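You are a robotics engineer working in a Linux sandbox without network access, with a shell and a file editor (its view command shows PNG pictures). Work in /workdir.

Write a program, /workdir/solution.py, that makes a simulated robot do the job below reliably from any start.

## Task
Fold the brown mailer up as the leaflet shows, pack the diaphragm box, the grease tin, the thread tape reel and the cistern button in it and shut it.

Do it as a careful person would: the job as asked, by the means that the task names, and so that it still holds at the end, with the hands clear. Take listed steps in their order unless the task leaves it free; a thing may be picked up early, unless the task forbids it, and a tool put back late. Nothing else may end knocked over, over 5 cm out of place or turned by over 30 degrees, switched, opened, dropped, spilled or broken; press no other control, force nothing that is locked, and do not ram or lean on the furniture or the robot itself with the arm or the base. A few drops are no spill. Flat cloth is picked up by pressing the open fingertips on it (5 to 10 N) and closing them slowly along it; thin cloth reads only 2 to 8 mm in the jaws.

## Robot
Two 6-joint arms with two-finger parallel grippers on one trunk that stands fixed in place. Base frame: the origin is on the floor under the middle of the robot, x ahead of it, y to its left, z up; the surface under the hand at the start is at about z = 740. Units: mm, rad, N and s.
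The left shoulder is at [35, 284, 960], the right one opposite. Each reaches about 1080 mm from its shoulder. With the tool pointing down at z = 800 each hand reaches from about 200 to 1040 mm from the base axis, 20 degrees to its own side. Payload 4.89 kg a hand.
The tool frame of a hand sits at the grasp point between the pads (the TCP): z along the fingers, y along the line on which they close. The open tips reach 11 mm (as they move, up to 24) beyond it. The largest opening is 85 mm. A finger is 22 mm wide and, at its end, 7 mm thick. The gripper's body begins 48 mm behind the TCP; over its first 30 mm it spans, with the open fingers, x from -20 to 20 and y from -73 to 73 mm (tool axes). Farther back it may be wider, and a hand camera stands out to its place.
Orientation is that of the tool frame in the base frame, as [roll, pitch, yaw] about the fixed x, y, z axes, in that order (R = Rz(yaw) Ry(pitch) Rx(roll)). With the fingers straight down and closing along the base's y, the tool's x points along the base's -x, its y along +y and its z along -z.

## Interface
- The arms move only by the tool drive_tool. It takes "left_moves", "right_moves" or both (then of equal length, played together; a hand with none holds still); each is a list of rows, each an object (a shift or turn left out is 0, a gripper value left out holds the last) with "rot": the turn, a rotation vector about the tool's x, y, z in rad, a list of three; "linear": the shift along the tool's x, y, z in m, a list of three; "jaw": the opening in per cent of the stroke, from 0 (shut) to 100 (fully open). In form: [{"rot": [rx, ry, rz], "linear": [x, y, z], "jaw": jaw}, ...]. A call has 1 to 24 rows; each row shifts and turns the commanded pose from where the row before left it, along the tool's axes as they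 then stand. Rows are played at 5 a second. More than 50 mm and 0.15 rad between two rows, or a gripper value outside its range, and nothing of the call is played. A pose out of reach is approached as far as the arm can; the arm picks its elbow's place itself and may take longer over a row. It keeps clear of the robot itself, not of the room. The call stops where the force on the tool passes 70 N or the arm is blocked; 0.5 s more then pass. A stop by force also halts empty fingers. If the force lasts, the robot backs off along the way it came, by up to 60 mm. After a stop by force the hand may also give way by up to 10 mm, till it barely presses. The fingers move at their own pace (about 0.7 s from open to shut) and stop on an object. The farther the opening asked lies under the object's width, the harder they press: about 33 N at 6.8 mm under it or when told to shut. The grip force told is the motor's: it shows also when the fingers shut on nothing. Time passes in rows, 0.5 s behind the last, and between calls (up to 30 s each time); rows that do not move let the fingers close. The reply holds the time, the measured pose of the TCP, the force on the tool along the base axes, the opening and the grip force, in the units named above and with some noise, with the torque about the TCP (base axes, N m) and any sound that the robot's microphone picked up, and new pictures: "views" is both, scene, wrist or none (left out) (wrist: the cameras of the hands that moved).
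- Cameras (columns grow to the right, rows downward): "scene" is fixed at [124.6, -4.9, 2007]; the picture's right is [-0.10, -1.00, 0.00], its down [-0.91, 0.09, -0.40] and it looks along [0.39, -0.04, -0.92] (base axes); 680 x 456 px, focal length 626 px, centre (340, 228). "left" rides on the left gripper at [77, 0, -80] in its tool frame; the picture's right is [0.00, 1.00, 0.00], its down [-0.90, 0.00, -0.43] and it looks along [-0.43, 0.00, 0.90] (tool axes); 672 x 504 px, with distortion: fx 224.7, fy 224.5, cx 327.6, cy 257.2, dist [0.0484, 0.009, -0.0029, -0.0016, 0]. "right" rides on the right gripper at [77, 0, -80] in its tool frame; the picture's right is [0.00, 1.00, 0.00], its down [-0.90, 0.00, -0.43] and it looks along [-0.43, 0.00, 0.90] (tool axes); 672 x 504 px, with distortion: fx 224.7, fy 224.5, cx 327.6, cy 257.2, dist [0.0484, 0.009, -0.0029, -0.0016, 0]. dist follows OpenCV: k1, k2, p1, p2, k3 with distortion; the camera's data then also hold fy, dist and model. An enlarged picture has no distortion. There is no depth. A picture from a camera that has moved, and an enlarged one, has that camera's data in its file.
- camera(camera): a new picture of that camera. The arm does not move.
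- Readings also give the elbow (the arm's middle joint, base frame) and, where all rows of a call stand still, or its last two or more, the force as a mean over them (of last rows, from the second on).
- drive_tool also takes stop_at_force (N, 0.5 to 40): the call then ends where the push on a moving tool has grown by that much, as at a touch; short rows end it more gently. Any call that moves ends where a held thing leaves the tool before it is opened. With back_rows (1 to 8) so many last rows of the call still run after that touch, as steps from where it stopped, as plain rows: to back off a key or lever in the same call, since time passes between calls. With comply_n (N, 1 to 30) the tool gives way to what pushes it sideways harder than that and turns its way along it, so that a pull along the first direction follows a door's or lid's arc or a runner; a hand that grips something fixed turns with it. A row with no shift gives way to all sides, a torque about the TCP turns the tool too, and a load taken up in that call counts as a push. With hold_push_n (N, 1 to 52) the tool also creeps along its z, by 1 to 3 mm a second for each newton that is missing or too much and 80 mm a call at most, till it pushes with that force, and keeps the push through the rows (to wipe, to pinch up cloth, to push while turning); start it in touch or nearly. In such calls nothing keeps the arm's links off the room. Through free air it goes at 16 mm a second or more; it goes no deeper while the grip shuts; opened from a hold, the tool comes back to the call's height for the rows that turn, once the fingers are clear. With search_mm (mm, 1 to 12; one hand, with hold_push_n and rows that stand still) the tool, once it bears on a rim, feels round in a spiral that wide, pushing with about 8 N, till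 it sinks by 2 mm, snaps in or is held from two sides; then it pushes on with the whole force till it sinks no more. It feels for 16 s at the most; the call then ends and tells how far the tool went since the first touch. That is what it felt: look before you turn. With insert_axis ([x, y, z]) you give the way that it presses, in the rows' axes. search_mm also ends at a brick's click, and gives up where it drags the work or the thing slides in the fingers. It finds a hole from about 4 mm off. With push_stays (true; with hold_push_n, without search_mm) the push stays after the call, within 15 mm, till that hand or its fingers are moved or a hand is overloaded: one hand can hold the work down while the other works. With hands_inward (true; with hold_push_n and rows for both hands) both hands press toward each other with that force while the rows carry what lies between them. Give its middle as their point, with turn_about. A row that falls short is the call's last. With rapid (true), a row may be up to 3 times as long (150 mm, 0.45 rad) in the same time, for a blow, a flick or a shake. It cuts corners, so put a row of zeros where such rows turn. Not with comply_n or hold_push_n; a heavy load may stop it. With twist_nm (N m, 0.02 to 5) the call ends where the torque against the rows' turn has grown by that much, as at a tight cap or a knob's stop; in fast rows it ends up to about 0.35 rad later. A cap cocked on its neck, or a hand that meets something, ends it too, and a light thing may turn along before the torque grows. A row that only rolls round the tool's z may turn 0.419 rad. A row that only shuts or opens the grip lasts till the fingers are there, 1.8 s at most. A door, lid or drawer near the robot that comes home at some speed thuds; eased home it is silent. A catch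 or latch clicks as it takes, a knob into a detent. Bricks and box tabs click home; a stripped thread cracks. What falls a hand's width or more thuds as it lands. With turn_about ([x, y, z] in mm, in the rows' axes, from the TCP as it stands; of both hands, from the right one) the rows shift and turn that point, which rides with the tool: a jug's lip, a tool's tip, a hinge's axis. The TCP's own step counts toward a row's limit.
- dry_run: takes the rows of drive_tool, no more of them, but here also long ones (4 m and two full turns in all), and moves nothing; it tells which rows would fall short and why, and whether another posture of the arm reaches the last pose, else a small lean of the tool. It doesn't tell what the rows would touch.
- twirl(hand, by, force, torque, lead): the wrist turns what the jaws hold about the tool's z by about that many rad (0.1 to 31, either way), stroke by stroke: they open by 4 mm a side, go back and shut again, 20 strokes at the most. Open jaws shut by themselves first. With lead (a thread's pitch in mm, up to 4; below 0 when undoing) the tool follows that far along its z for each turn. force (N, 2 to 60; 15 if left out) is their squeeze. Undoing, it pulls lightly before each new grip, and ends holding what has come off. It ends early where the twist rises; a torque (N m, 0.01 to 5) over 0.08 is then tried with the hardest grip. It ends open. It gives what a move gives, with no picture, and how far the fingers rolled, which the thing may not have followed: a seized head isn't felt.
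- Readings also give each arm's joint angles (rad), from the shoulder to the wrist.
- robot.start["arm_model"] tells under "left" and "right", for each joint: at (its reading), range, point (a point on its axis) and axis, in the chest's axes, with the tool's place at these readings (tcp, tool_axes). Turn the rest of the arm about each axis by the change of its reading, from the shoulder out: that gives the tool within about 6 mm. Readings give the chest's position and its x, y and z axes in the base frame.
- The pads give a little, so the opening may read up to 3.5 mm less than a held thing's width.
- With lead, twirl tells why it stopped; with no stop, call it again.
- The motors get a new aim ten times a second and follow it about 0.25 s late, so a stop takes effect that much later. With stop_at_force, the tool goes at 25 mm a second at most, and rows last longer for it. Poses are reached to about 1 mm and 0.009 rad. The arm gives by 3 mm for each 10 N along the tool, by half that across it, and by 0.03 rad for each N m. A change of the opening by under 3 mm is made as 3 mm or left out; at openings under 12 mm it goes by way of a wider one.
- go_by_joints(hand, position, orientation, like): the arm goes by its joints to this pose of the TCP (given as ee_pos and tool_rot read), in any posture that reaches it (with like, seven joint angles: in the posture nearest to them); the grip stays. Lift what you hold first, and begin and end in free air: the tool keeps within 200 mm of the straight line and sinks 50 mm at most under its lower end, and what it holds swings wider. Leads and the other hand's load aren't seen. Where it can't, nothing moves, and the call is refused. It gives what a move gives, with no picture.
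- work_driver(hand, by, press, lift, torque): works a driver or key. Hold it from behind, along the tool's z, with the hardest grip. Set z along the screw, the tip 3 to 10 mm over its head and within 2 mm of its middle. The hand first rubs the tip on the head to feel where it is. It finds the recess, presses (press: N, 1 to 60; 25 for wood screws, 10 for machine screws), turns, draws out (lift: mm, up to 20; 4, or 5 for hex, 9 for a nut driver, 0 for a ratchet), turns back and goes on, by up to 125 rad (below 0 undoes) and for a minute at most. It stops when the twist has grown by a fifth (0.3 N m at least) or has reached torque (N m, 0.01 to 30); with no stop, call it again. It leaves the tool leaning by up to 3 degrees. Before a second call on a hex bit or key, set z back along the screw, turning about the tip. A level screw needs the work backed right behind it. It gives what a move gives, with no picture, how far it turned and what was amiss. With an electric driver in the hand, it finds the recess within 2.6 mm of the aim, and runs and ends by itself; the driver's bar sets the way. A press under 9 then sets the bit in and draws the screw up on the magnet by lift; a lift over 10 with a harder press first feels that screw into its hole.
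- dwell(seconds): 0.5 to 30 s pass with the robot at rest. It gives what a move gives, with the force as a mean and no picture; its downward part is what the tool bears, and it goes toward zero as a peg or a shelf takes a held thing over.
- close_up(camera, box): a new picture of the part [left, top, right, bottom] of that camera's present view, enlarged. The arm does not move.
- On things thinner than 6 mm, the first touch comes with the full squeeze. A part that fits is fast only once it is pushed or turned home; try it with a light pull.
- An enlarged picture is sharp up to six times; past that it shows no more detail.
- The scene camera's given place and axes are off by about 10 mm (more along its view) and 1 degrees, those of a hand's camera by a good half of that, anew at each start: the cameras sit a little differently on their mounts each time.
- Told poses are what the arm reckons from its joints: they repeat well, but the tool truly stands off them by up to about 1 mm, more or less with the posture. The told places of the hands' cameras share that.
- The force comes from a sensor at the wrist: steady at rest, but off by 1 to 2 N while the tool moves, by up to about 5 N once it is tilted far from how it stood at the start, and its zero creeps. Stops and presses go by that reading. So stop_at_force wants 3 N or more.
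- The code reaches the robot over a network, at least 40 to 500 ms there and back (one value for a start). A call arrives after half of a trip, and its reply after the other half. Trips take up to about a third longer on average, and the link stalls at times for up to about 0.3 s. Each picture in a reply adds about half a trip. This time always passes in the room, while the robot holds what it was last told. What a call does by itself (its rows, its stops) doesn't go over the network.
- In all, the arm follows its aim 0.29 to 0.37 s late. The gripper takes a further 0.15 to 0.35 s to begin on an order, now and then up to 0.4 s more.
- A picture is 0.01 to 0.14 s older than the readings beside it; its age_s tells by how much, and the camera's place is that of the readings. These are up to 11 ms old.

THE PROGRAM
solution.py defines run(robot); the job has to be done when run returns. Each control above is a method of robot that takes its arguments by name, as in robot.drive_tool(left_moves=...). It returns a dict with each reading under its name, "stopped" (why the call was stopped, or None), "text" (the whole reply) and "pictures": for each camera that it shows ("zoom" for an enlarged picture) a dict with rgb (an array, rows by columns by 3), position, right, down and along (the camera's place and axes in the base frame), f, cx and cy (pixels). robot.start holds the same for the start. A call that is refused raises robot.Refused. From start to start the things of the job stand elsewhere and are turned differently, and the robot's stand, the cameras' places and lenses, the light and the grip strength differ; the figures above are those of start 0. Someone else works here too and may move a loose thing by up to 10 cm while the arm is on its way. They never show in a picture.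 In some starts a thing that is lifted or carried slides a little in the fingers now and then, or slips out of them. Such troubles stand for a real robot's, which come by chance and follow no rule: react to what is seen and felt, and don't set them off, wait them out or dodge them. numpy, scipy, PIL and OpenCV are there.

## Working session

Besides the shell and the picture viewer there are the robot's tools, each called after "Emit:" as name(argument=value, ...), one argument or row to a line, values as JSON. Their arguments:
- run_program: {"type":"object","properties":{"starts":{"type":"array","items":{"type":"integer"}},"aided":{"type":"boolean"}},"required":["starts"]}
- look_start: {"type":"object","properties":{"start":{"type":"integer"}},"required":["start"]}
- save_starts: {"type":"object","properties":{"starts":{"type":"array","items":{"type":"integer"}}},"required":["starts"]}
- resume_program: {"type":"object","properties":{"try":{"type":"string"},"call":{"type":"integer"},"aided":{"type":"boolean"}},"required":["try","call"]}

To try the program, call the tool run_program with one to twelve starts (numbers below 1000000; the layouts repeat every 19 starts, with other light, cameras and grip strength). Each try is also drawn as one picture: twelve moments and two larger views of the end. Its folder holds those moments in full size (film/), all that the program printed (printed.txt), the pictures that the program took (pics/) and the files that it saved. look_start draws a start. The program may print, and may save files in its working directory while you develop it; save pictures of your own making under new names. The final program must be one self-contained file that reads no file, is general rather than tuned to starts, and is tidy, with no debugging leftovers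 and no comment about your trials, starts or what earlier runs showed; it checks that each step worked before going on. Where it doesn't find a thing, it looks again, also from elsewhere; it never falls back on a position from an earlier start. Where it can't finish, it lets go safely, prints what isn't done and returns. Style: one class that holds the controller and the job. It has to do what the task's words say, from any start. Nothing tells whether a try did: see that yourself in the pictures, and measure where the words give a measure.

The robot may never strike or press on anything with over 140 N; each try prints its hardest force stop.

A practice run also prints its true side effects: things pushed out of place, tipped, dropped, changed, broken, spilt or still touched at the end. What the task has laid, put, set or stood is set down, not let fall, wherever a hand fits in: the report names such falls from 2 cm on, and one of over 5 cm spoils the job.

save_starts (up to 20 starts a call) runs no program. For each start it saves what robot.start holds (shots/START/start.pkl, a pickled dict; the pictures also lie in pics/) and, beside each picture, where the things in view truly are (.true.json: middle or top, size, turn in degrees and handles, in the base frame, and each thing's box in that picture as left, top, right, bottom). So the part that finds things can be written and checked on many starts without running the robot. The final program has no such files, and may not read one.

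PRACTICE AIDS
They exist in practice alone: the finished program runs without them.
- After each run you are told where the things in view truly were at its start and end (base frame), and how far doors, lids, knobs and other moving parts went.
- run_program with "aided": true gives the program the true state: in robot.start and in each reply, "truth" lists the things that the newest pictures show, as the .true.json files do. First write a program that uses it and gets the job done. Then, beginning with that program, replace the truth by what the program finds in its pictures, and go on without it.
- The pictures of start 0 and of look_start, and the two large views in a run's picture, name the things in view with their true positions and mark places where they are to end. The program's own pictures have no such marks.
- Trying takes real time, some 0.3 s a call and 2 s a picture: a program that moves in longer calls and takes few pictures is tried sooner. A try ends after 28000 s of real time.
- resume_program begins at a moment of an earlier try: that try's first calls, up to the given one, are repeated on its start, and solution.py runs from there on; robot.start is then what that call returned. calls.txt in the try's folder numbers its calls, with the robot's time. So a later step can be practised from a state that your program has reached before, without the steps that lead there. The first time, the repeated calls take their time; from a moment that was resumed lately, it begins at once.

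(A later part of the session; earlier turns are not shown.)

Emit:
run_program(
  starts=[95,96,97,99,100,103,104,106,107,109,112,113],
  aided=true,
)

```text
start 95: the program ran to its end; ended at 705 s after 371 calls; force stops 0; side effects: none; picture: runs/052_start95/film.png
truly, at the start (base frame, mm): brown mailer middle [535.0, 37.0, 741.0], turned -104.0 degrees; diaphragm box middle [437.0, 273.0, 749.0], turned 145.0 degrees; brown mailer inside top [539.0, 36.0, 743.0], turned -104.0 degrees; grease tin middle [745.0, 180.0, 749.0], turned -62.0 degrees; thread tape reel middle [576.0, -262.0, 748.0], turned -103.0 degrees; cistern button middle [686.0, -256.0, 749.0], turned -88.0 degrees; brown mailer left wall top middle [570.0, 177.0, 741.0], turned to 0.0 degrees (shut 90.0, open 0.0); brown mailer left outer wall middle [563.0, 151.0, 741.0], turned to 0.0 degrees (shut 90.0, open 0.0); brown mailer left front ear middle [485.0, 167.0, 741.0], turned to -0.0 degrees (shut 90.0, open 0.0); brown mailer left inner wall middle [576.0, 203.0, 741.0], turned to 0.0 degrees (shut 90.0, open 0.0); brown mailer left back ear middle [639.0, 129.0, 741.0], turned to 0.0 degrees (shut 90.0, open 0.0); brown mailer right lid wing middle [667.0, -99.0, 741.0], turned to 0.0 degrees (shut 90.0, open 0.0); brown mailer front wall middle [457.0, 56.0, 741.0], turned to 0.0 degrees (shut 90.0, open 0.0); brown mailer right back ear middle [584.0, -93.0, 741.0], turned to 0.0 degrees (shut 90.0, open 0.0); brown mailer back wall middle [613.0, 17.0, 741.0], turned to -0.0 degrees (shut 90.0, open 0.0); brown mailer right inner wall middle [493.0, -130.0, 741.0], turned to 0.0 degrees (shut 90.0, open 0.0)
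truly, at the end (base frame, mm): brown mailer inside top [466.0, 52.0, 743.0], turned -91.0 degrees; brown mailer right wall top middle [460.0, -38.0, 790.0], turned to 90.0 degrees (shut 90.0, open 0.0); brown mailer left wall top middle [463.0, 143.0, 789.0], turned to 90.7 degrees (shut 90.0, open 0.0); brown mailer right outer wall middle [460.0, -41.0, 766.0], turned to 89.4 degrees (shut 90.0, open 0.0); brown mailer left outer wall middle [464.0, 146.0, 766.0], turned to 89.4 degrees (shut 90.0, open 0.0); brown mailer right lid wing middle [460.0, -28.0, 771.0], turned to 94.3 degrees (shut 90.0, open 0.0); brown mailer right inner wall middle [461.0, -34.0, 766.0], turned to 89.1 degrees (shut 90.0, open 0.0); brown mailer left inner wall middle [463.0, 139.0, 766.0], turned to 88.5 degrees (shut 90.0, open 0.0); brown mailer left lid wing middle [462.0, 131.0, 771.0], turned to 103.1 degrees (shut 90.0, open 0.0); brown mailer lid middle [462.0, 52.0, 788.0], turned to 90.3 degrees (shut 90.0, open 0.0); brown mailer tuck flap middle [408.0, 53.0, 766.0], turned to 89.2 degrees (shut 90.0, open 0.0); brown mailer front wall middle [405.0, 53.0, 765.0], turned to 89.1 degrees (shut 90.0, open 0.0); brown mailer back wall middle [518.0, 52.0, 766.0], turned to 91.4 degrees (shut 90.0, open 0.0)
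truly, parts that move: brown mailer left wall top turns from 90 (shut) to 0 (open) degrees: 0 at the start, -0.6 to 99.2 on the way, 90.7 at the end; brown mailer left outer wall turns from 90 (shut) to 0 (open) degrees: 0 at the start, -0.1 to 90.6 on the way, 89.4 at the end; brown mailer left front ear turns from 90 (shut) to 0 (open) degrees: -0 at the start, -78.9 to 161 on the way, 89.5 at the end; brown mailer left inner wall turns from 90 (shut) to 0 (open) degrees: 0 at the start, 0 to 109 on the way, 88.5 at the end; brown mailer left back ear turns from 90 (shut) to 0 (open) degrees: 0 at the start, -76.9 to 157 on the way, 89.5 at the end; brown mailer right lid wing turns from 90 (shut) to 0 (open) degrees: 0 at the start, -35.5 to 172 on the way, 94.3 at the end; brown mailer front wall turns from 90 (shut) to 0 (open) degrees: 0 at the start, -2.8 to 161.1 on the way, 89.1 at the end; brown mailer right back ear turns from 90 (shut) to 0 (open) degrees: 0 at the start, -76.9 to 155.7 on the way, 89.5 at the end
The mailer is folded, packed and shut.

start 96: the program ran to its end; ended at 949 s after 417 calls; force stops 0; side effects: none; picture: runs/052_start96/film.png
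truly, at the start (base frame, mm): brown mailer middle [685.0, -229.0, 741.0], turned -106.0 degrees; diaphragm box middle [701.0, 196.0, 749.0], turned 27.0 degrees; brown mailer inside top [689.0, -230.0, 743.0], turned -106.0 degrees; grease tin middle [916.0, -53.0, 749.0], turned -158.0 degrees; thread tape reel middle [690.0, -480.0, 748.0], turned -83.0 degrees; cistern button middle [772.0, -492.0, 749.0], turned 54.0 degrees; brown mailer left front ear middle [640.0, -97.0, 741.0], turned to -0.0 degrees (shut 90.0, open 0.0); brown mailer right front ear middle [578.0, -317.0, 741.0], turned to -0.0 degrees (shut 90.0, open 0.0); brown mailer right inner wall middle [638.0, -394.0, 741.0], turned to 0.0 degrees (shut 90.0, open 0.0); brown mailer right wall top middle [646.0, -368.0, 741.0], turned to 0.0 degrees (shut 90.0, open 0.0); brown mailer left inner wall middle [731.0, -63.0, 741.0], turned to 0.0 degrees (shut 90.0, open 0.0); brown mailer left wall top middle [724.0, -89.0, 741.0], turned to 0.0 degrees (shut 90.0, open 0.0); brown mailer left outer wall middle [717.0, -116.0, 741.0], turned to -0.0 degrees (shut 90.0, open 0.0); brown mailer right outer wall middle [653.0, -342.0, 741.0], turned to -0.0 degrees (shut 90.0, open 0.0); brown mailer front wall middle [608.0, -207.0, 741.0], turned to 0.0 degrees (shut 90.0, open 0.0); brown mailer right back ear middle [730.0, -360.0, 741.0], turned to 0.0 degrees (shut 90.0, open 0.0)
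truly, at the end (base frame, mm): brown mailer middle [663.0, 46.0, 741.0], turned -92.0 degrees; brown mailer right wall top middle [660.0, -45.0, 790.0], turned to 90.1 degrees (shut 90.0, open 0.0); brown mailer left wall top middle [666.0, 136.0, 790.0], turned to 90.5 degrees (shut 90.0, open 0.0); brown mailer right outer wall middle [660.0, -48.0, 766.0], turned to 89.4 degrees (shut 90.0, open 0.0); brown mailer left outer wall middle [666.0, 139.0, 766.0], turned to 89.4 degrees (shut 90.0, open 0.0); brown mailer left front ear middle [634.0, 137.0, 765.0], turned to 89.5 degrees (shut 90.0, open 0.0); brown mailer right inner wall middle [660.0, -41.0, 766.0], turned to 89.0 degrees (shut 90.0, open 0.0); brown mailer right lid wing middle [660.0, -35.0, 770.0], turned to 95.3 degrees (shut 90.0, open 0.0); brown mailer left inner wall middle [666.0, 132.0, 766.0], turned to 88.7 degrees (shut 90.0, open 0.0); brown mailer left lid wing middle [665.0, 124.0, 770.0], turned to 103.2 degrees (shut 90.0, open 0.0); brown mailer lid middle [664.0, 46.0, 787.0], turned to 91.0 degrees (shut 90.0, open 0.0); brown mailer front wall middle [606.0, 47.0, 765.0], turned to 89.1 degrees (shut 90.0, open 0.0); brown mailer tuck flap middle [609.0, 47.0, 764.0], turned to 88.5 degrees (shut 90.0, open 0.0); brown mailer back wall middle [719.0, 44.0, 766.0], turned to 91.4 degrees (shut 90.0, open 0.0)
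truly, parts that move: brown mailer left front ear turns from 90 (shut) to 0 (open) degrees: -0 at the start, -78.6 to 160.6 on the way, 89.5 at the end; brown mailer right front ear turns from 90 (shut) to 0 (open) degrees: -0 at the start, -78.6 to 160.4 on the way, 89.5 at the end; brown mailer right inner wall turns from 90 (shut) to 0 (open) degrees: 0 at the start, 0 to 109 on the way, 89 at the end; brown mailer right wall top turns from 90 (shut) to 0 (open) degrees: 0 at the start, 0 to 98.8 on the way, 90.1 at the end; brown mailer left inner wall turns from 90 (shut) to 0 (open) degrees: 0 at the start, 0 to 108.2 on the way, 88.7 at the end; brown mailer left wall top turns from 90 (shut) to 0 (open) degrees: 0 at the start, -0.6 to 99.2 on the way, 90.5 at the end; brown mailer left outer wall turns from 90 (shut) to 0 (open) degrees: -0 at the start, -0.1 to 90.6 on the way, 89.4 at the end; brown mailer right outer wall turns from 90 (shut) to 0 (open) degrees: -0 at the start, -0 to 90.6 on the way, 89.4 at the end
The mailer is folded, packed and shut.

start 97: the program ran to its end; ended at 56 s after 28 calls; force stops 0; side effects: none; picture: runs/052_start97/film.png
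truly, at the start (base frame, mm): brown mailer middle [567.0, 23.0, 741.0], turned -58.0 degrees; diaphragm box middle [640.0, 393.0, 749.0], turned -18.0 degrees; brown mailer inside top [570.0, 25.0, 743.0], turned -58.0 degrees; grease tin middle [547.0, 288.0, 749.0], turned 73.0 degrees; thread tape reel middle [582.0, -389.0, 748.0], turned 57.0 degrees; cistern button middle [696.0, -296.0, 749.0], turned 82.0 degrees; brown mailer left back ear middle [574.0, 162.0, 741.0], turned to 0.0 degrees (shut 90.0, open 0.0); brown mailer left inner wall middle [476.0, 168.0, 741.0], turned to 0.0 degrees (shut 90.0, open 0.0); brown mailer left wall top middle [491.0, 146.0, 741.0], turned to 0.0 degrees (shut 90.0, open 0.0); brown mailer left lid wing middle [652.0, 192.0, 741.0], turned to 0.0 degrees (shut 90.0, open 0.0); brown mailer left outer wall middle [505.0, 122.0, 741.0], turned to -0.0 degrees (shut 90.0, open 0.0); brown mailer right inner wall middle [658.0, -123.0, 741.0], turned to 0.0 degrees (shut 90.0, open 0.0); brown mailer right front ear middle [560.0, -116.0, 741.0], turned to -0.0 degrees (shut 90.0, open 0.0); brown mailer right wall top middle [644.0, -100.0, 741.0], turned to 0.0 degrees (shut 90.0, open 0.0); brown mailer left front ear middle [439.0, 78.0, 741.0], turned to -0.0 degrees (shut 90.0, open 0.0); brown mailer back wall middle [636.0, 65.0, 741.0], turned to -0.0 degrees (shut 90.0, open 0.0)
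truly, at the end (base frame, mm): brown mailer middle [567.0, 23.0, 741.0], turned -58.0 degrees; diaphragm box middle [640.0, 393.0, 749.0], turned -18.0 degrees; brown mailer inside top [570.0, 25.0, 743.0], turned -58.0 degrees; grease tin middle [549.0, 340.0, 749.0], turned 88.0 degrees; thread tape reel middle [582.0, -389.0, 748.0], turned 57.0 degrees; cistern button middle [696.0, -296.0, 749.0], turned 82.0 degrees; brown mailer right inner wall middle [658.0, -123.0, 741.0], turned to 0.0 degrees (shut 90.0, open 0.0); brown mailer right wall top middle [644.0, -100.0, 741.0], turned to 0.0 degrees (shut 90.0, open 0.0); brown mailer right outer wall middle [629.0, -77.0, 741.0], turned to -0.0 degrees (shut 90.0, open 0.0); brown mailer left lid wing middle [652.0, 192.0, 741.0], turned to 0.0 degrees (shut 90.0, open 0.0); brown mailer right front ear middle [560.0, -116.0, 741.0], turned to -0.0 degrees (shut 90.0, open 0.0); brown mailer right back ear middle [695.0, -33.0, 741.0], turned to 0.0 degrees (shut 90.0, open 0.0); brown mailer left back ear middle [574.0, 162.0, 741.0], turned to 0.0 degrees (shut 90.0, open 0.0); brown mailer tuck flap middle [766.0, 146.0, 741.0], turned to 0.0 degrees (shut 90.0, open 0.0); brown mailer lid middle [702.0, 107.0, 741.0], turned to -0.0 degrees (shut 90.0, open 0.0); brown mailer right lid wing middle [756.0, 23.0, 741.0], turned to 0.0 degrees (shut 90.0, open 0.0)
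truly, parts that move: brown mailer left back ear turns from 90 (shut) to 0 (open) degrees: 0 at the start, 0 to 0 on the way, 0 at the end; brown mailer left inner wall turns from 90 (shut) to 0 (open) degrees: 0 at the start, 0 to 0 on the way, 0 at the end; brown mailer left wall top turns from 90 (shut) to 0 (open) degrees: 0 at the start, 0 to 0 on the way, 0 at the end; brown mailer left lid wing turns from 90 (shut) to 0 (open) degrees: 0 at the start, 0 to 0 on the way, 0 at the end; brown mailer left outer wall turns from 90 (shut) to 0 (open) degrees: -0 at the start, -0 to -0 on the way, -0 at the end; brown mailer right inner wall turns from 90 (shut) to 0 (open) degrees: 0 at the start, 0 to 0 on the way, 0 at the end; brown mailer right front ear turns from 90 (shut) to 0 (open) degrees: -0 at the start, -0 to -0 on the way, -0 at the end; brown mailer right wall top turns from 90 (shut) to 0 (open) degrees: 0 at the start, 0 to 0 on the way, 0 at the end
Stopped: the mailer was not recognised. Not done: bring the blank to the table's edge; raise the front and back wall; turn the ears in; roll the side walls over; pack the diaphragm box; pack the grease tin; pack the thread tape reel; pack the cistern button; fold the wings and the flap; shut the lid

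start 99: the program ran to its end; ended at 749 s after 395 calls; force stops 0; side effects: none; picture: runs/052_start99/film.png
truly, at the start (base frame, mm): brown mailer middle [694.0, -13.0, 741.0], turned 153.0 degrees; diaphragm box middle [589.0, 300.0, 749.0], turned -40.0 degrees; brown mailer inside top [693.0, -16.0, 743.0], turned 153.0 degrees; grease tin middle [754.0, 149.0, 749.0], turned 95.0 degrees; thread tape reel middle [758.0, -356.0, 748.0], turned -71.0 degrees; cistern button middle [651.0, -330.0, 749.0], turned -157.0 degrees; brown mailer right front ear middle [628.0, 110.0, 741.0], turned to -0.0 degrees (shut 90.0, open 0.0); brown mailer front wall middle [731.0, 59.0, 741.0], turned to 0.0 degrees (shut 90.0, open 0.0); brown mailer right wall top middle [565.0, 53.0, 741.0], turned to 0.0 degrees (shut 90.0, open 0.0); brown mailer right outer wall middle [590.0, 40.0, 741.0], turned to -0.0 degrees (shut 90.0, open 0.0); brown mailer right inner wall middle [541.0, 65.0, 741.0], turned to 0.0 degrees (shut 90.0, open 0.0); brown mailer tuck flap middle [588.0, -222.0, 741.0], turned to 0.0 degrees (shut 90.0, open 0.0); brown mailer lid middle [622.0, -155.0, 741.0], turned to -0.0 degrees (shut 90.0, open 0.0); brown mailer left front ear middle [832.0, 6.0, 741.0], turned to -0.0 degrees (shut 90.0, open 0.0); brown mailer right back ear middle [557.0, -32.0, 741.0], turned to 0.0 degrees (shut 90.0, open 0.0); brown mailer right lid wing middle [533.0, -112.0, 741.0], turned to 0.0 degrees (shut 90.0, open 0.0)
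truly, at the end (base frame, mm): brown mailer middle [513.0, 54.0, 741.0], turned -91.0 degrees; brown mailer inside top [517.0, 54.0, 743.0], turned -91.0 degrees; brown mailer right wall top middle [512.0, -36.0, 789.0], turned to 90.8 degrees (shut 90.0, open 0.0); brown mailer left wall top middle [515.0, 144.0, 789.0], turned to 91.7 degrees (shut 90.0, open 0.0); brown mailer right outer wall middle [511.0, -40.0, 766.0], turned to 89.4 degrees (shut 90.0, open 0.0); brown mailer left outer wall middle [515.0, 147.0, 766.0], turned to 89.4 degrees (shut 90.0, open 0.0); brown mailer right lid wing middle [511.0, -27.0, 770.0], turned to 93.8 degrees (shut 90.0, open 0.0); brown mailer right inner wall middle [512.0, -32.0, 766.0], turned to 88.4 degrees (shut 90.0, open 0.0); brown mailer left inner wall middle [515.0, 140.0, 766.0], turned to 87.5 degrees (shut 90.0, open 0.0); brown mailer left lid wing middle [514.0, 132.0, 771.0], turned to 103.1 degrees (shut 90.0, open 0.0); brown mailer lid middle [514.0, 54.0, 787.0], turned to 90.8 degrees (shut 90.0, open 0.0); brown mailer front wall middle [456.0, 55.0, 765.0], turned to 89.2 degrees (shut 90.0, open 0.0); brown mailer tuck flap middle [459.0, 55.0, 765.0], turned to 88.6 degrees (shut 90.0, open 0.0); brown mailer back wall middle [569.0, 53.0, 766.0], turned to 91.3 degrees (shut 90.0, open 0.0)
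truly, parts that move: brown mailer right front ear turns from 90 (shut) to 0 (open) degrees: -0 at the start, -78.9 to 161.9 on the way, 89.5 at the end; brown mailer front wall turns from 90 (shut) to 0 (open) degrees: 0 at the start, -3 to 161 on the way, 89.2 at the end; brown mailer right wall top turns from 90 (shut) to 0 (open) degrees: 0 at the start, 0 to 98.4 on the way, 90.8 at the end; brown mailer right outer wall turns from 90 (shut) to 0 (open) degrees: -0 at the start, -0 to 90.6 on the way, 89.4 at the end; brown mailer right inner wall turns from 90 (shut) to 0 (open) degrees: 0 at the start, 0 to 110.1 on the way, 88.4 at the end; brown mailer tuck flap turns from 90 (shut) to 0 (open) degrees: 0 at the start, 0 to 108.5 on the way, 88.6 at the end; brown mailer lid turns from 90 (shut) to 0 (open) degrees: -0 at the start, -1.1 to 90.8 on the way, 90.8 at the end; brown mailer left front ear turns from 90 (shut) to 0 (open) degrees: -0 at the start, -78.9 to 158.8 on the way, 89.5 at the end
The mailer is folded, packed and shut.

start 100: the program ran to its end; ended at 872 s after 382 calls; force stops 0; side effects: none; picture: runs/052_start100/film.png
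truly, at the start (base frame, mm): brown mailer middle [736.0, 55.0, 741.0], turned 65.0 degrees; diaphragm box middle [511.0, 268.0, 749.0], turned -72.0 degrees; brown mailer inside top [732.0, 57.0, 743.0], turned 65.0 degrees; grease tin middle [673.0, 355.0, 749.0], turned 136.0 degrees; thread tape reel middle [784.0, -314.0, 748.0], turned -174.0 degrees; cistern button middle [764.0, -197.0, 749.0], turned 16.0 degrees; brown mailer right lid wing middle [631.0, 213.0, 741.0], turned to 0.0 degrees (shut 90.0, open 0.0); brown mailer tuck flap middle [523.0, 154.0, 741.0], turned to 0.0 degrees (shut 90.0, open 0.0); brown mailer right back ear middle [712.0, 192.0, 741.0], turned to 0.0 degrees (shut 90.0, open 0.0); brown mailer lid middle [591.0, 122.0, 741.0], turned to -0.0 degrees (shut 90.0, open 0.0); brown mailer back wall middle [663.0, 89.0, 741.0], turned to -0.0 degrees (shut 90.0, open 0.0); brown mailer right wall top middle [797.0, 187.0, 741.0], turned to 0.0 degrees (shut 90.0, open 0.0); brown mailer right outer wall middle [785.0, 162.0, 741.0], turned to -0.0 degrees (shut 90.0, open 0.0); brown mailer right inner wall middle [808.0, 211.0, 741.0], turned to 0.0 degrees (shut 90.0, open 0.0); brown mailer left inner wall middle [664.0, -101.0, 741.0], turned to 0.0 degrees (shut 90.0, open 0.0); brown mailer left wall top middle [675.0, -76.0, 741.0], turned to 0.0 degrees (shut 90.0, open 0.0)
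truly, at the end (base frame, mm): brown mailer middle [513.0, 46.0, 741.0], turned -91.0 degrees; brown mailer right wall top middle [512.0, -44.0, 790.0], turned to 90.4 degrees (shut 90.0, open 0.0); brown mailer left wall top middle [514.0, 137.0, 790.0], turned to 90.4 degrees (shut 90.0, open 0.0); brown mailer right outer wall middle [512.0, -47.0, 766.0], turned to 89.4 degrees (shut 90.0, open 0.0); brown mailer left outer wall middle [514.0, 140.0, 766.0], turned to 89.4 degrees (shut 90.0, open 0.0); brown mailer right lid wing middle [511.0, -34.0, 771.0], turned to 95.7 degrees (shut 90.0, open 0.0); brown mailer right inner wall middle [512.0, -40.0, 766.0], turned to 88.7 degrees (shut 90.0, open 0.0); brown mailer left lid wing middle [513.0, 124.0, 772.0], turned to 103.2 degrees (shut 90.0, open 0.0); brown mailer left inner wall middle [514.0, 133.0, 766.0], turned to 88.8 degrees (shut 90.0, open 0.0); brown mailer lid middle [513.0, 46.0, 789.0], turned to 89.6 degrees (shut 90.0, open 0.0); brown mailer tuck flap middle [459.0, 47.0, 767.0], turned to 89.9 degrees (shut 90.0, open 0.0); brown mailer front wall middle [456.0, 47.0, 765.0], turned to 89.0 degrees (shut 90.0, open 0.0); brown mailer back wall middle [569.0, 46.0, 766.0], turned to 91.4 degrees (shut 90.0, open 0.0)
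truly, parts that move: brown mailer right lid wing turns from 90 (shut) to 0 (open) degrees: 0 at the start, -35.7 to 172 on the way, 95.7 at the end; brown mailer tuck flap turns from 90 (shut) to 0 (open) degrees: 0 at the start, 0 to 112.8 on the way, 89.9 at the end; brown mailer right back ear turns from 90 (shut) to 0 (open) degrees: 0 at the start, -77.9 to 157 on the way, 89.5 at the end; brown mailer lid turns from 90 (shut) to 0 (open) degrees: -0 at the start, -1 to 89.6 on the way, 89.6 at the end; brown mailer back wall turns from 90 (shut) to 0 (open) degrees: -0 at the start, -0.1 to 162.1 on the way, 91.4 at the end; brown mailer right wall top turns from 90 (shut) to 0 (open) degrees: 0 at the start, 0 to 98.9 on the way, 90.4 at the end; brown mailer right outer wall turns from 90 (shut) to 0 (open) degrees: -0 at the start, -0 to 90.6 on the way, 89.4 at the end; brown mailer right inner wall turns from 90 (shut) to 0 (open) degrees: 0 at the start, 0 to 109.1 on the way, 88.7 at the end
The mailer is folded, packed and shut.

start 103: the program ran to its end; ended at 938 s after 472 calls; force stops 0; side effects: none; picture: runs/052_start103/film.png
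truly, at the start (base frame, mm): brown mailer middle [778.0, -122.0, 741.0], turned 77.0 degrees; diaphragm box middle [996.0, 332.0, 749.0], turned -126.0 degrees; brown mailer inside top [774.0, -121.0, 743.0], turned 77.0 degrees; grease tin middle [792.0, 180.0, 749.0], turned 65.0 degrees; thread tape reel middle [644.0, -346.0, 748.0], turned 117.0 degrees; cistern button middle [813.0, -383.0, 749.0], turned 97.0 degrees; brown mailer left inner wall middle [740.0, -289.0, 741.0], turned to 0.0 degrees (shut 90.0, open 0.0); brown mailer left wall top middle [746.0, -263.0, 741.0], turned to 0.0 degrees (shut 90.0, open 0.0); brown mailer left back ear middle [675.0, -216.0, 741.0], turned to 0.0 degrees (shut 90.0, open 0.0); brown mailer left outer wall middle [752.0, -236.0, 741.0], turned to -0.0 degrees (shut 90.0, open 0.0); brown mailer left lid wing middle [599.0, -182.0, 741.0], turned to 0.0 degrees (shut 90.0, open 0.0); brown mailer left front ear middle [830.0, -251.0, 741.0], turned to -0.0 degrees (shut 90.0, open 0.0); brown mailer right lid wing middle [643.0, 11.0, 741.0], turned to 0.0 degrees (shut 90.0, open 0.0); brown mailer tuck flap middle [549.0, -69.0, 741.0], turned to -0.0 degrees (shut 90.0, open 0.0); brown mailer back wall middle [699.0, -104.0, 741.0], turned to -0.0 degrees (shut 90.0, open 0.0); brown mailer right back ear middle [726.0, 7.0, 741.0], turned to 0.0 degrees (shut 90.0, open 0.0)
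truly, at the end (base frame, mm): brown mailer right wall top middle [599.0, -68.0, 790.0], turned to 89.4 degrees (shut 90.0, open 0.0); brown mailer left wall top middle [624.0, 111.0, 789.0], turned to 90.6 degrees (shut 90.0, open 0.0); brown mailer right outer wall middle [598.0, -71.0, 766.0], turned to 89.4 degrees (shut 90.0, open 0.0); brown mailer right lid wing middle [600.0, -59.0, 770.0], turned to 93.7 degrees (shut 90.0, open 0.0); brown mailer right inner wall middle [599.0, -64.0, 766.0], turned to 89.8 degrees (shut 90.0, open 0.0); brown mailer left outer wall middle [624.0, 114.0, 766.0], turned to 89.4 degrees (shut 90.0, open 0.0); brown mailer left inner wall middle [623.0, 107.0, 766.0], turned to 88.5 degrees (shut 90.0, open 0.0); brown mailer left lid wing middle [622.0, 99.0, 771.0], turned to 102.9 degrees (shut 90.0, open 0.0); brown mailer lid middle [612.0, 21.0, 788.0], turned to 91.3 degrees (shut 90.0, open 0.0); brown mailer tuck flap middle [558.0, 28.0, 765.0], turned to 88.1 degrees (shut 90.0, open 0.0); brown mailer front wall middle [555.0, 29.0, 765.0], turned to 89.3 degrees (shut 90.0, open 0.0); brown mailer back wall middle [667.0, 13.0, 766.0], turned to 90.6 degrees (shut 90.0, open 0.0)
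truly, parts that move: brown mailer left inner wall turns from 90 (shut) to 0 (open) degrees: 0 at the start, 0 to 108.2 on the way, 88.5 at the end; brown mailer left wall top turns from 90 (shut) to 0 (open) degrees: 0 at the start, -0.5 to 99.2 on the way, 90.6 at the end; brown mailer left back ear turns from 90 (shut) to 0 (open) degrees: 0 at the start, -78.2 to 157.1 on the way, 89.5 at the end; brown mailer left outer wall turns from 90 (shut) to 0 (open) degrees: -0 at the start, -0.1 to 90.5 on the way, 89.4 at the end; brown mailer left lid wing turns from 90 (shut) to 0 (open) degrees: 0 at the start, -34.9 to 172 on the way, 102.9 at the end; brown mailer left front ear turns from 90 (shut) to 0 (open) degrees: -0 at the start, -78.7 to 159.5 on the way, 89.5 at the end; brown mailer right lid wing turns from 90 (shut) to 0 (open) degrees: 0 at the start, -35.5 to 172 on the way, 93.7 at the end; brown mailer tuck flap turns from 90 (shut) to 0 (open) degrees: -0 at the start, -0 to 102 on the way, 88.1 at the end
Stopped: Shutting the lid did not work. Not done: shut the lid

start 104: the program ran to its end; ended at 865 s after 428 calls; force stops 0; side effects: none; picture: runs/052_start104/film.png
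truly, at the start (base frame, mm): brown mailer middle [571.0, 46.0, 741.0], turned -69.0 degrees; diaphragm box middle [614.0, 321.0, 749.0], turned -30.0 degrees; brown mailer inside top [574.0, 48.0, 743.0], turned -69.0 degrees; grease tin middle [705.0, 270.0, 749.0], turned 15.0 degrees; thread tape reel middle [571.0, -238.0, 748.0], turned -128.0 degrees; cistern button middle [740.0, -180.0, 749.0], turned 111.0 degrees; brown mailer right inner wall middle [632.0, -114.0, 741.0], turned to 0.0 degrees (shut 90.0, open 0.0); brown mailer right wall top middle [622.0, -89.0, 741.0], turned to 0.0 degrees (shut 90.0, open 0.0); brown mailer left lid wing middle [686.0, 196.0, 741.0], turned to 0.0 degrees (shut 90.0, open 0.0); brown mailer right outer wall middle [613.0, -64.0, 741.0], turned to 0.0 degrees (shut 90.0, open 0.0); brown mailer left back ear middle [604.0, 181.0, 741.0], turned to 0.0 degrees (shut 90.0, open 0.0); brown mailer right back ear middle [685.0, -32.0, 741.0], turned to 0.0 degrees (shut 90.0, open 0.0); brown mailer right front ear middle [537.0, -89.0, 741.0], turned to -0.0 degrees (shut 90.0, open 0.0); brown mailer left inner wall middle [509.0, 207.0, 741.0], turned to 0.0 degrees (shut 90.0, open 0.0); brown mailer left wall top middle [519.0, 182.0, 741.0], turned to 0.0 degrees (shut 90.0, open 0.0); brown mailer left outer wall middle [529.0, 156.0, 741.0], turned to 0.0 degrees (shut 90.0, open 0.0)
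truly, at the end (base frame, mm): brown mailer left wall top middle [510.0, 144.0, 789.0], turned to 91.0 degrees (shut 90.0, open 0.0); brown mailer right wall top middle [511.0, -37.0, 789.0], turned to 90.7 degrees (shut 90.0, open 0.0); brown mailer left outer wall middle [510.0, 147.0, 766.0], turned to 89.4 degrees (shut 90.0, open 0.0); brown mailer right outer wall middle [511.0, -40.0, 766.0], turned to 89.4 degrees (shut 90.0, open 0.0); brown mailer right lid wing middle [510.0, -27.0, 772.0], turned to 96.3 degrees (shut 90.0, open 0.0); brown mailer left lid wing middle [509.0, 132.0, 772.0], turned to 103.2 degrees (shut 90.0, open 0.0); brown mailer left inner wall middle [510.0, 140.0, 766.0], turned to 88.2 degrees (shut 90.0, open 0.0); brown mailer right inner wall middle [511.0, -33.0, 766.0], turned to 88.5 degrees (shut 90.0, open 0.0); brown mailer lid middle [511.0, 53.0, 789.0], turned to 89.6 degrees (shut 90.0, open 0.0); brown mailer tuck flap middle [457.0, 53.0, 767.0], turned to 90.0 degrees (shut 90.0, open 0.0); brown mailer front wall middle [454.0, 53.0, 765.0], turned to 89.1 degrees (shut 90.0, open 0.0); brown mailer back wall middle [566.0, 54.0, 766.0], turned to 91.3 degrees (shut 90.0, open 0.0)
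truly, parts that move: brown mailer right inner wall turns from 90 (shut) to 0 (open) degrees: 0 at the start, 0 to 110.4 on the way, 88.5 at the end; brown mailer right wall top turns from 90 (shut) to 0 (open) degrees: 0 at the start, 0 to 98.7 on the way, 90.7 at the end; brown mailer left lid wing turns from 90 (shut) to 0 (open) degrees: 0 at the start, -35.7 to 172 on the way, 103.2 at the end; brown mailer right outer wall turns from 90 (shut) to 0 (open) degrees: 0 at the start, 0 to 90.6 on the way, 89.4 at the end; brown mailer left back ear turns from 90 (shut) to 0 (open) degrees: 0 at the start, -77 to 159 on the way, 89.5 at the end; brown mailer right back ear turns from 90 (shut) to 0 (open) degrees: 0 at the start, -77 to 157.5 on the way, 89.5 at the end; brown mailer right front ear turns from 90 (shut) to 0 (open) degrees: -0 at the start, -78.9 to 160.7 on the way, 89.5 at the end; brown mailer left inner wall turns from 90 (shut) to 0 (open) degrees: 0 at the start, 0 to 108.7 on the way, 88.2 at the end
Packing the grease tin: stopped in row 10 (left hand): the held thing left the tool; the commanded pose is now the measured one
The mailer is folded, packed and shut.

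start 106: the program ran to its end; ended at 783 s after 400 calls; force stops 0; side effects: none; picture: runs/052_start106/film.png
truly, at the start (base frame, mm): brown mailer middle [612.0, 57.0, 741.0], turned -90.0 degrees; diaphragm box middle [563.0, 340.0, 749.0], turned -45.0 degrees; brown mailer inside top [616.0, 57.0, 743.0], turned -90.0 degrees; grease tin middle [613.0, 461.0, 749.0], turned 11.0 degrees; thread tape reel middle [578.0, -212.0, 748.0], turned -37.0 degrees; cistern button middle [480.0, -148.0, 749.0], turned 33.0 degrees; brown mailer right front ear middle [532.0, -57.0, 741.0], turned to -0.0 degrees (shut 90.0, open 0.0); brown mailer right wall top middle [611.0, -88.0, 741.0], turned to 0.0 degrees (shut 90.0, open 0.0); brown mailer right outer wall middle [611.0, -60.0, 741.0], turned to -0.0 degrees (shut 90.0, open 0.0); brown mailer right inner wall middle [611.0, -114.0, 741.0], turned to 0.0 degrees (shut 90.0, open 0.0); brown mailer right back ear middle [691.0, -57.0, 741.0], turned to 0.0 degrees (shut 90.0, open 0.0); brown mailer front wall middle [532.0, 58.0, 741.0], turned to 0.0 degrees (shut 90.0, open 0.0); brown mailer back wall middle [692.0, 57.0, 741.0], turned to -0.0 degrees (shut 90.0, open 0.0); brown mailer right lid wing middle [773.0, -42.0, 741.0], turned to 0.0 degrees (shut 90.0, open 0.0); brown mailer left inner wall middle [612.0, 229.0, 741.0], turned to 0.0 degrees (shut 90.0, open 0.0); brown mailer left front ear middle [533.0, 172.0, 741.0], turned to -0.0 degrees (shut 90.0, open 0.0)
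truly, at the end (base frame, mm): brown mailer inside top [522.0, 59.0, 743.0], turned -95.0 degrees; brown mailer right wall top middle [510.0, -30.0, 790.0], turned to 90.6 degrees (shut 90.0, open 0.0); brown mailer left wall top middle [525.0, 150.0, 789.0], turned to 91.7 degrees (shut 90.0, open 0.0); brown mailer right outer wall middle [510.0, -33.0, 766.0], turned to 89.4 degrees (shut 90.0, open 0.0); brown mailer left outer wall middle [526.0, 153.0, 766.0], turned to 89.4 degrees (shut 90.0, open 0.0); brown mailer right lid wing middle [510.0, -18.0, 771.0], turned to 101.2 degrees (shut 90.0, open 0.0); brown mailer right inner wall middle [510.0, -26.0, 766.0], turned to 88.6 degrees (shut 90.0, open 0.0); brown mailer left lid wing middle [523.0, 138.0, 771.0], turned to 103.3 degrees (shut 90.0, open 0.0); brown mailer left inner wall middle [525.0, 146.0, 766.0], turned to 87.4 degrees (shut 90.0, open 0.0); brown mailer lid middle [518.0, 60.0, 788.0], turned to 90.0 degrees (shut 90.0, open 0.0); brown mailer tuck flap middle [464.0, 64.0, 766.0], turned to 89.5 degrees (shut 90.0, open 0.0); brown mailer front wall middle [461.0, 65.0, 765.0], turned to 89.2 degrees (shut 90.0, open 0.0); brown mailer back wall middle [573.0, 55.0, 766.0], turned to 91.3 degrees (shut 90.0, open 0.0)
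truly, parts that move: brown mailer right front ear turns from 90 (shut) to 0 (open) degrees: -0 at the start, -78.9 to 160.9 on the way, 89.5 at the end; brown mailer right wall top turns from 90 (shut) to 0 (open) degrees: 0 at the start, 0 to 98.8 on the way, 90.6 at the end; brown mailer right outer wall turns from 90 (shut) to 0 (open) degrees: -0 at the start, -0 to 90.6 on the way, 89.4 at the end; brown mailer right inner wall turns from 90 (shut) to 0 (open) degrees: 0 at the start, 0 to 109.3 on the way, 88.6 at the end; brown mailer right back ear turns from 90 (shut) to 0 (open) degrees: 0 at the start, -77.9 to 156.6 on the way, 89.5 at the end; brown mailer front wall turns from 90 (shut) to 0 (open) degrees: 0 at the start, -2.7 to 161 on the way, 89.2 at the end; brown mailer back wall turns from 90 (shut) to 0 (open) degrees: -0 at the start, -0.3 to 162.1 on the way, 91.3 at the end; brown mailer right lid wing turns from 90 (shut) to 0 (open) degrees: 0 at the start, -35.4 to 172 on the way, 101.2 at the end
The mailer is folded, packed and shut.

start 107: the program ran to its end; ended at 889 s after 428 calls; force stops 0; side effects: none; picture: runs/052_start107/film.png
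truly, at the start (base frame, mm): brown mailer middle [625.0, 6.0, 741.0], turned -133.0 degrees; diaphragm box middle [695.0, 236.0, 749.0], turned -75.0 degrees; brown mailer inside top [628.0, 3.0, 743.0], turned -133.0 degrees; grease tin middle [573.0, 292.0, 749.0], turned 169.0 degrees; thread tape reel middle [582.0, -243.0, 748.0], turned 117.0 degrees; cistern button middle [707.0, -316.0, 749.0], turned -132.0 degrees; brown mailer right inner wall middle [508.0, -120.0, 741.0], turned to 0.0 degrees (shut 90.0, open 0.0); brown mailer right wall top middle [527.0, -100.0, 741.0], turned to 0.0 degrees (shut 90.0, open 0.0); brown mailer right back ear middle [605.0, -132.0, 741.0], turned to 0.0 degrees (shut 90.0, open 0.0); brown mailer right outer wall middle [545.0, -80.0, 741.0], turned to -0.0 degrees (shut 90.0, open 0.0); brown mailer right lid wing middle [676.0, -177.0, 741.0], turned to 0.0 degrees (shut 90.0, open 0.0); brown mailer right front ear middle [489.0, -24.0, 741.0], turned to -0.0 degrees (shut 90.0, open 0.0); brown mailer back wall middle [684.0, -49.0, 741.0], turned to -0.0 degrees (shut 90.0, open 0.0); brown mailer lid middle [742.0, -103.0, 741.0], turned to -0.0 degrees (shut 90.0, open 0.0); brown mailer left front ear middle [645.0, 143.0, 741.0], turned to -0.0 degrees (shut 90.0, open 0.0); brown mailer front wall middle [566.0, 60.0, 741.0], turned to 0.0 degrees (shut 90.0, open 0.0)
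truly, at the end (base frame, mm): brown mailer middle [513.0, 48.0, 741.0], turned -92.0 degrees; brown mailer right wall top middle [510.0, -42.0, 789.0], turned to 92.0 degrees (shut 90.0, open 0.0); brown mailer left wall top middle [516.0, 139.0, 790.0], turned to 90.1 degrees (shut 90.0, open 0.0); brown mailer right outer wall middle [510.0, -45.0, 766.0], turned to 89.4 degrees (shut 90.0, open 0.0); brown mailer left outer wall middle [516.0, 142.0, 766.0], turned to 89.4 degrees (shut 90.0, open 0.0); brown mailer right lid wing middle [509.0, -30.0, 771.0], turned to 101.3 degrees (shut 90.0, open 0.0); brown mailer right inner wall middle [510.0, -38.0, 766.0], turned to 87.1 degrees (shut 90.0, open 0.0); brown mailer left inner wall middle [516.0, 135.0, 766.0], turned to 89.0 degrees (shut 90.0, open 0.0); brown mailer left lid wing middle [514.0, 126.0, 771.0], turned to 103.3 degrees (shut 90.0, open 0.0); brown mailer lid middle [513.0, 48.0, 788.0], turned to 90.1 degrees (shut 90.0, open 0.0); brown mailer tuck flap middle [459.0, 50.0, 766.0], turned to 89.4 degrees (shut 90.0, open 0.0); brown mailer front wall middle [456.0, 50.0, 765.0], turned to 89.0 degrees (shut 90.0, open 0.0); brown mailer back wall middle [569.0, 46.0, 766.0], turned to 91.4 degrees (shut 90.0, open 0.0)
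truly, parts that move: brown mailer right inner wall turns from 90 (shut) to 0 (open) degrees: 0 at the start, 0 to 101.3 on the way, 87.1 at the end; brown mailer right wall top turns from 90 (shut) to 0 (open) degrees: 0 at the start, 0 to 98.9 on the way, 92 at the end; brown mailer right back ear turns from 90 (shut) to 0 (open) degrees: 0 at the start, -77.5 to 155.9 on the way, 89.5 at the end; brown mailer right outer wall turns from 90 (shut) to 0 (open) degrees: -0 at the start, -0 to 90.6 on the way, 89.4 at the end; brown mailer right lid wing turns from 90 (shut) to 0 (open) degrees: 0 at the start, -35.9 to 172 on the way, 101.3 at the end; brown mailer right front ear turns from 90 (shut) to 0 (open) degrees: -0 at the start, -78.9 to 163.3 on the way, 89.5 at the end; brown mailer back wall turns from 90 (shut) to 0 (open) degrees: -0 at the start, -0.2 to 162 on the way, 91.4 at the end; brown mailer lid turns from 90 (shut) to 0 (open) degrees: -0 at the start, -1.1 to 90.1 on the way, 90.1 at the end
The mailer is folded, packed and shut.

start 109: the program ran to its end; ended at 816 s after 435 calls; force stops 0; side effects: none; picture: runs/052_start109/film.png
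truly, at the start (base frame, mm): brown mailer middle [536.0, 13.0, 741.0], turned -83.0 degrees; diaphragm box middle [611.0, 294.0, 749.0], turned 132.0 degrees; brown mailer inside top [540.0, 13.0, 743.0], turned -83.0 degrees; grease tin middle [477.0, 226.0, 749.0], turned 18.0 degrees; thread tape reel middle [580.0, -389.0, 748.0], turned -153.0 degrees; cistern button middle [706.0, -204.0, 749.0], turned 130.0 degrees; brown mailer left lid wing middle [685.0, 130.0, 741.0], turned to 0.0 degrees (shut 90.0, open 0.0); brown mailer left back ear middle [602.0, 135.0, 741.0], turned to 0.0 degrees (shut 90.0, open 0.0); brown mailer left inner wall middle [517.0, 183.0, 741.0], turned to 0.0 degrees (shut 90.0, open 0.0); brown mailer left wall top middle [520.0, 156.0, 741.0], turned to 0.0 degrees (shut 90.0, open 0.0); brown mailer left outer wall middle [523.0, 129.0, 741.0], turned to 0.0 degrees (shut 90.0, open 0.0); brown mailer lid middle [695.0, 31.0, 741.0], turned to -0.0 degrees (shut 90.0, open 0.0); brown mailer tuck flap middle [770.0, 39.0, 741.0], turned to 0.0 degrees (shut 90.0, open 0.0); brown mailer back wall middle [617.0, 22.0, 741.0], turned to -0.0 degrees (shut 90.0, open 0.0); brown mailer right inner wall middle [556.0, -158.0, 741.0], turned to 0.0 degrees (shut 90.0, open 0.0); brown mailer left front ear middle [445.0, 117.0, 741.0], turned to -0.0 degrees (shut 90.0, open 0.0)
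truly, at the end (base frame, mm): brown mailer middle [506.0, 54.0, 741.0], turned -89.0 degrees; brown mailer right wall top middle [508.0, -36.0, 790.0], turned to 90.2 degrees (shut 90.0, open 0.0); brown mailer left wall top middle [504.0, 145.0, 789.0], turned to 91.1 degrees (shut 90.0, open 0.0); brown mailer right outer wall middle [508.0, -39.0, 766.0], turned to 89.4 degrees (shut 90.0, open 0.0); brown mailer left outer wall middle [504.0, 148.0, 766.0], turned to 89.4 degrees (shut 90.0, open 0.0); brown mailer right lid wing middle [506.0, -24.0, 772.0], turned to 101.2 degrees (shut 90.0, open 0.0); brown mailer left lid wing middle [503.0, 132.0, 772.0], turned to 103.3 degrees (shut 90.0, open 0.0); brown mailer right inner wall middle [508.0, -32.0, 766.0], turned to 88.9 degrees (shut 90.0, open 0.0); brown mailer left inner wall middle [505.0, 141.0, 766.0], turned to 88.1 degrees (shut 90.0, open 0.0); brown mailer lid middle [506.0, 54.0, 789.0], turned to 88.9 degrees (shut 90.0, open 0.0); brown mailer tuck flap middle [452.0, 53.0, 768.0], turned to 90.6 degrees (shut 90.0, open 0.0); brown mailer front wall middle [449.0, 53.0, 765.0], turned to 89.1 degrees (shut 90.0, open 0.0); brown mailer back wall middle [562.0, 55.0, 766.0], turned to 91.4 degrees (shut 90.0, open 0.0)
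truly, parts that move: brown mailer left lid wing turns from 90 (shut) to 0 (open) degrees: 0 at the start, -35.2 to 172 on the way, 103.3 at the end; brown mailer left back ear turns from 90 (shut) to 0 (open) degrees: 0 at the start, -78 to 156.8 on the way, 89.5 at the end; brown mailer left inner wall turns from 90 (shut) to 0 (open) degrees: 0 at the start, 0 to 109 on the way, 88.1 at the end; brown mailer left wall top turns from 90 (shut) to 0 (open) degrees: 0 at the start, -0.5 to 99.1 on the way, 91.1 at the end; brown mailer left outer wall turns from 90 (shut) to 0 (open) degrees: 0 at the start, 0 to 90.6 on the way, 89.4 at the end; brown mailer lid turns from 90 (shut) to 0 (open) degrees: -0 at the start, -1 to 88.9 on the way, 88.9 at the end; brown mailer tuck flap turns from 90 (shut) to 0 (open) degrees: 0 at the start, 0 to 109 on the way, 90.6 at the end; brown mailer back wall turns from 90 (shut) to 0 (open) degrees: -0 at the start, -0.3 to 162.1 on the way, 91.4 at the end
The mailer is folded, packed and shut.

start 112: the program ran to its end; ended at 780 s after 380 calls; force stops 0; side effects: none; picture: runs/052_start112/film.png
truly, at the start (base frame, mm): brown mailer middle [605.0, -138.0, 741.0], turned -128.0 degrees; diaphragm box middle [795.0, 137.0, 749.0], turned -149.0 degrees; brown mailer inside top [609.0, -141.0, 743.0], turned -128.0 degrees; grease tin middle [545.0, 195.0, 749.0], turned -157.0 degrees; thread tape reel middle [525.0, -441.0, 748.0], turned -56.0 degrees; cistern button middle [636.0, -421.0, 749.0], turned -61.0 degrees; brown mailer right lid wing middle [671.0, -316.0, 741.0], turned to 0.0 degrees (shut 90.0, open 0.0); brown mailer right back ear middle [597.0, -277.0, 741.0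], turned to 0.0 degrees (shut 90.0, open 0.0); brown mailer right inner wall middle [500.0, -274.0, 741.0], turned to 0.0 degrees (shut 90.0, open 0.0); brown mailer right wall top middle [516.0, -253.0, 741.0], turned to 0.0 degrees (shut 90.0, open 0.0); brown mailer right outer wall middle [533.0, -231.0, 741.0], turned to -0.0 degrees (shut 90.0, open 0.0); brown mailer left front ear middle [613.0, 1.0, 741.0], turned to -0.0 degrees (shut 90.0, open 0.0); brown mailer lid middle [731.0, -236.0, 741.0], turned to -0.0 degrees (shut 90.0, open 0.0); brown mailer tuck flap middle [790.0, -283.0, 741.0], turned to 0.0 degrees (shut 90.0, open 0.0); brown mailer back wall middle [669.0, -188.0, 741.0], turned to -0.0 degrees (shut 90.0, open 0.0); brown mailer front wall middle [542.0, -89.0, 741.0], turned to 0.0 degrees (shut 90.0, open 0.0)
truly, at the end (base frame, mm): brown mailer right wall top middle [510.0, -49.0, 789.0], turned to 91.8 degrees (shut 90.0, open 0.0); brown mailer left wall top middle [515.0, 131.0, 790.0], turned to 90.2 degrees (shut 90.0, open 0.0); brown mailer right outer wall middle [509.0, -53.0, 766.0], turned to 89.4 degrees (shut 90.0, open 0.0); brown mailer left outer wall middle [515.0, 135.0, 766.0], turned to 89.4 degrees (shut 90.0, open 0.0); brown mailer right lid wing middle [509.0, -40.0, 771.0], turned to 94.6 degrees (shut 90.0, open 0.0); brown mailer right inner wall middle [510.0, -45.0, 766.0], turned to 87.3 degrees (shut 90.0, open 0.0); brown mailer left inner wall middle [515.0, 127.0, 766.0], turned to 88.9 degrees (shut 90.0, open 0.0); brown mailer left lid wing middle [514.0, 119.0, 771.0], turned to 103.1 degrees (shut 90.0, open 0.0); brown mailer lid middle [513.0, 41.0, 788.0], turned to 90.3 degrees (shut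 90.0, open 0.0); brown mailer tuck flap middle [458.0, 42.0, 766.0], turned to 89.2 degrees (shut 90.0, open 0.0); brown mailer front wall middle [455.0, 43.0, 765.0], turned to 89.0 degrees (shut 90.0, open 0.0); brown mailer back wall middle [568.0, 39.0, 766.0], turned to 91.5 degrees (shut 90.0, open 0.0)
truly, parts that move: brown mailer right lid wing turns from 90 (shut) to 0 (open) degrees: 0 at the start, -35.5 to 172 on the way, 94.6 at the end; brown mailer right back ear turns from 90 (shut) to 0 (open) degrees: 0 at the start, -77.4 to 158.5 on the way, 89.5 at the end; brown mailer right inner wall turns from 90 (shut) to 0 (open) degrees: 0 at the start, 0 to 108.8 on the way, 87.3 at the end; brown mailer right wall top turns from 90 (shut) to 0 (open) degrees: 0 at the start, 0 to 98.8 on the way, 91.8 at the end; brown mailer right outer wall turns from 90 (shut) to 0 (open) degrees: -0 at the start, -0 to 90.6 on the way, 89.4 at the end; brown mailer left front ear turns from 90 (shut) to 0 (open) degrees: -0 at the start, -78.9 to 160.3 on the way, 89.5 at the end; brown mailer lid turns from 90 (shut) to 0 (open) degrees: -0 at the start, -0.6 to 90.3 on the way, 90.3 at the end; brown mailer tuck flap turns from 90 (shut) to 0 (open) degrees: 0 at the start, 0 to 114.3 on the way, 89.2 at the end
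The mailer is folded, packed and shut.

start 113: the program ran to its end; ended at 755 s after 366 calls; force stops 0; side effects: none; picture: runs/052_start113/film.png
truly, at the start (base frame, mm): brown mailer middle [656.0, 37.0, 741.0], turned -76.0 degrees; diaphragm box middle [865.0, 408.0, 749.0], turned -35.0 degrees; brown mailer inside top [660.0, 38.0, 743.0], turned -76.0 degrees; grease tin middle [636.0, 511.0, 749.0], turned -24.0 degrees; thread tape reel middle [636.0, -249.0, 748.0], turned 114.0 degrees; cistern button middle [795.0, -183.0, 749.0], turned -34.0 degrees; brown mailer left inner wall middle [615.0, 204.0, 741.0], turned to 0.0 degrees (shut 90.0, open 0.0); brown mailer left wall top middle [621.0, 177.0, 741.0], turned to 0.0 degrees (shut 90.0, open 0.0); brown mailer right front ear middle [606.0, -93.0, 741.0], turned to -0.0 degrees (shut 90.0, open 0.0); brown mailer left outer wall middle [628.0, 151.0, 741.0], turned to -0.0 degrees (shut 90.0, open 0.0); brown mailer left front ear middle [552.0, 129.0, 741.0], turned to -0.0 degrees (shut 90.0, open 0.0); brown mailer left back ear middle [706.0, 167.0, 741.0], turned to 0.0 degrees (shut 90.0, open 0.0); brown mailer right inner wall middle [696.0, -130.0, 741.0], turned to 0.0 degrees (shut 90.0, open 0.0); brown mailer right wall top middle [690.0, -104.0, 741.0], turned to 0.0 degrees (shut 90.0, open 0.0); brown mailer right outer wall middle [684.0, -77.0, 741.0], turned to -0.0 degrees (shut 90.0, open 0.0); brown mailer front wall middle [578.0, 18.0, 741.0], turned to 0.0 degrees (shut 90.0, open 0.0)
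truly, at the end (base frame, mm): brown mailer left wall top middle [613.0, 133.0, 790.0], turned to 90.1 degrees (shut 90.0, open 0.0); brown mailer right wall top middle [611.0, -48.0, 789.0], turned to 91.1 degrees (shut 90.0, open 0.0); brown mailer right outer wall middle [611.0, -51.0, 766.0], turned to 89.4 degrees (shut 90.0, open 0.0); brown mailer left outer wall middle [613.0, 136.0, 766.0], turned to 89.4 degrees (shut 90.0, open 0.0); brown mailer right lid wing middle [610.0, -38.0, 771.0], turned to 94.7 degrees (shut 90.0, open 0.0); brown mailer left lid wing middle [612.0, 121.0, 772.0], turned to 103.2 degrees (shut 90.0, open 0.0); brown mailer left inner wall middle [613.0, 129.0, 766.0], turned to 89.1 degrees (shut 90.0, open 0.0); brown mailer right inner wall middle [611.0, -44.0, 766.0], turned to 88.1 degrees (shut 90.0, open 0.0); brown mailer lid middle [613.0, 43.0, 788.0], turned to 89.8 degrees (shut 90.0, open 0.0); brown mailer tuck flap middle [558.0, 43.0, 767.0], turned to 89.7 degrees (shut 90.0, open 0.0); brown mailer front wall middle [555.0, 43.0, 765.0], turned to 89.0 degrees (shut 90.0, open 0.0); brown mailer back wall middle [668.0, 42.0, 766.0], turned to 91.4 degrees (shut 90.0, open 0.0)
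truly, parts that move: brown mailer left inner wall turns from 90 (shut) to 0 (open) degrees: 0 at the start, 0 to 109 on the way, 89.1 at the end; brown mailer left wall top turns from 90 (shut) to 0 (open) degrees: 0 at the start, -0.5 to 99.2 on the way, 90.1 at the end; brown mailer right front ear turns from 90 (shut) to 0 (open) degrees: -0 at the start, -78.5 to 163.8 on the way, 89.5 at the end; brown mailer left outer wall turns from 90 (shut) to 0 (open) degrees: -0 at the start, -0 to 90.6 on the way, 89.4 at the end; brown mailer left front ear turns from 90 (shut) to 0 (open) degrees: -0 at the start, -78.5 to 162.1 on the way, 89.5 at the end; brown mailer left back ear turns from 90 (shut) to 0 (open) degrees: 0 at the start, -77.9 to 156.8 on the way, 89.5 at the end; brown mailer right inner wall turns from 90 (shut) to 0 (open) degrees: 0 at the start, 0 to 108.5 on the way, 88.1 at the end; brown mailer right wall top turns from 90 (shut) to 0 (open) degrees: 0 at the start, 0 to 98.6 on the way, 91.1 at the end
The mailer is folded, packed and shut.
```

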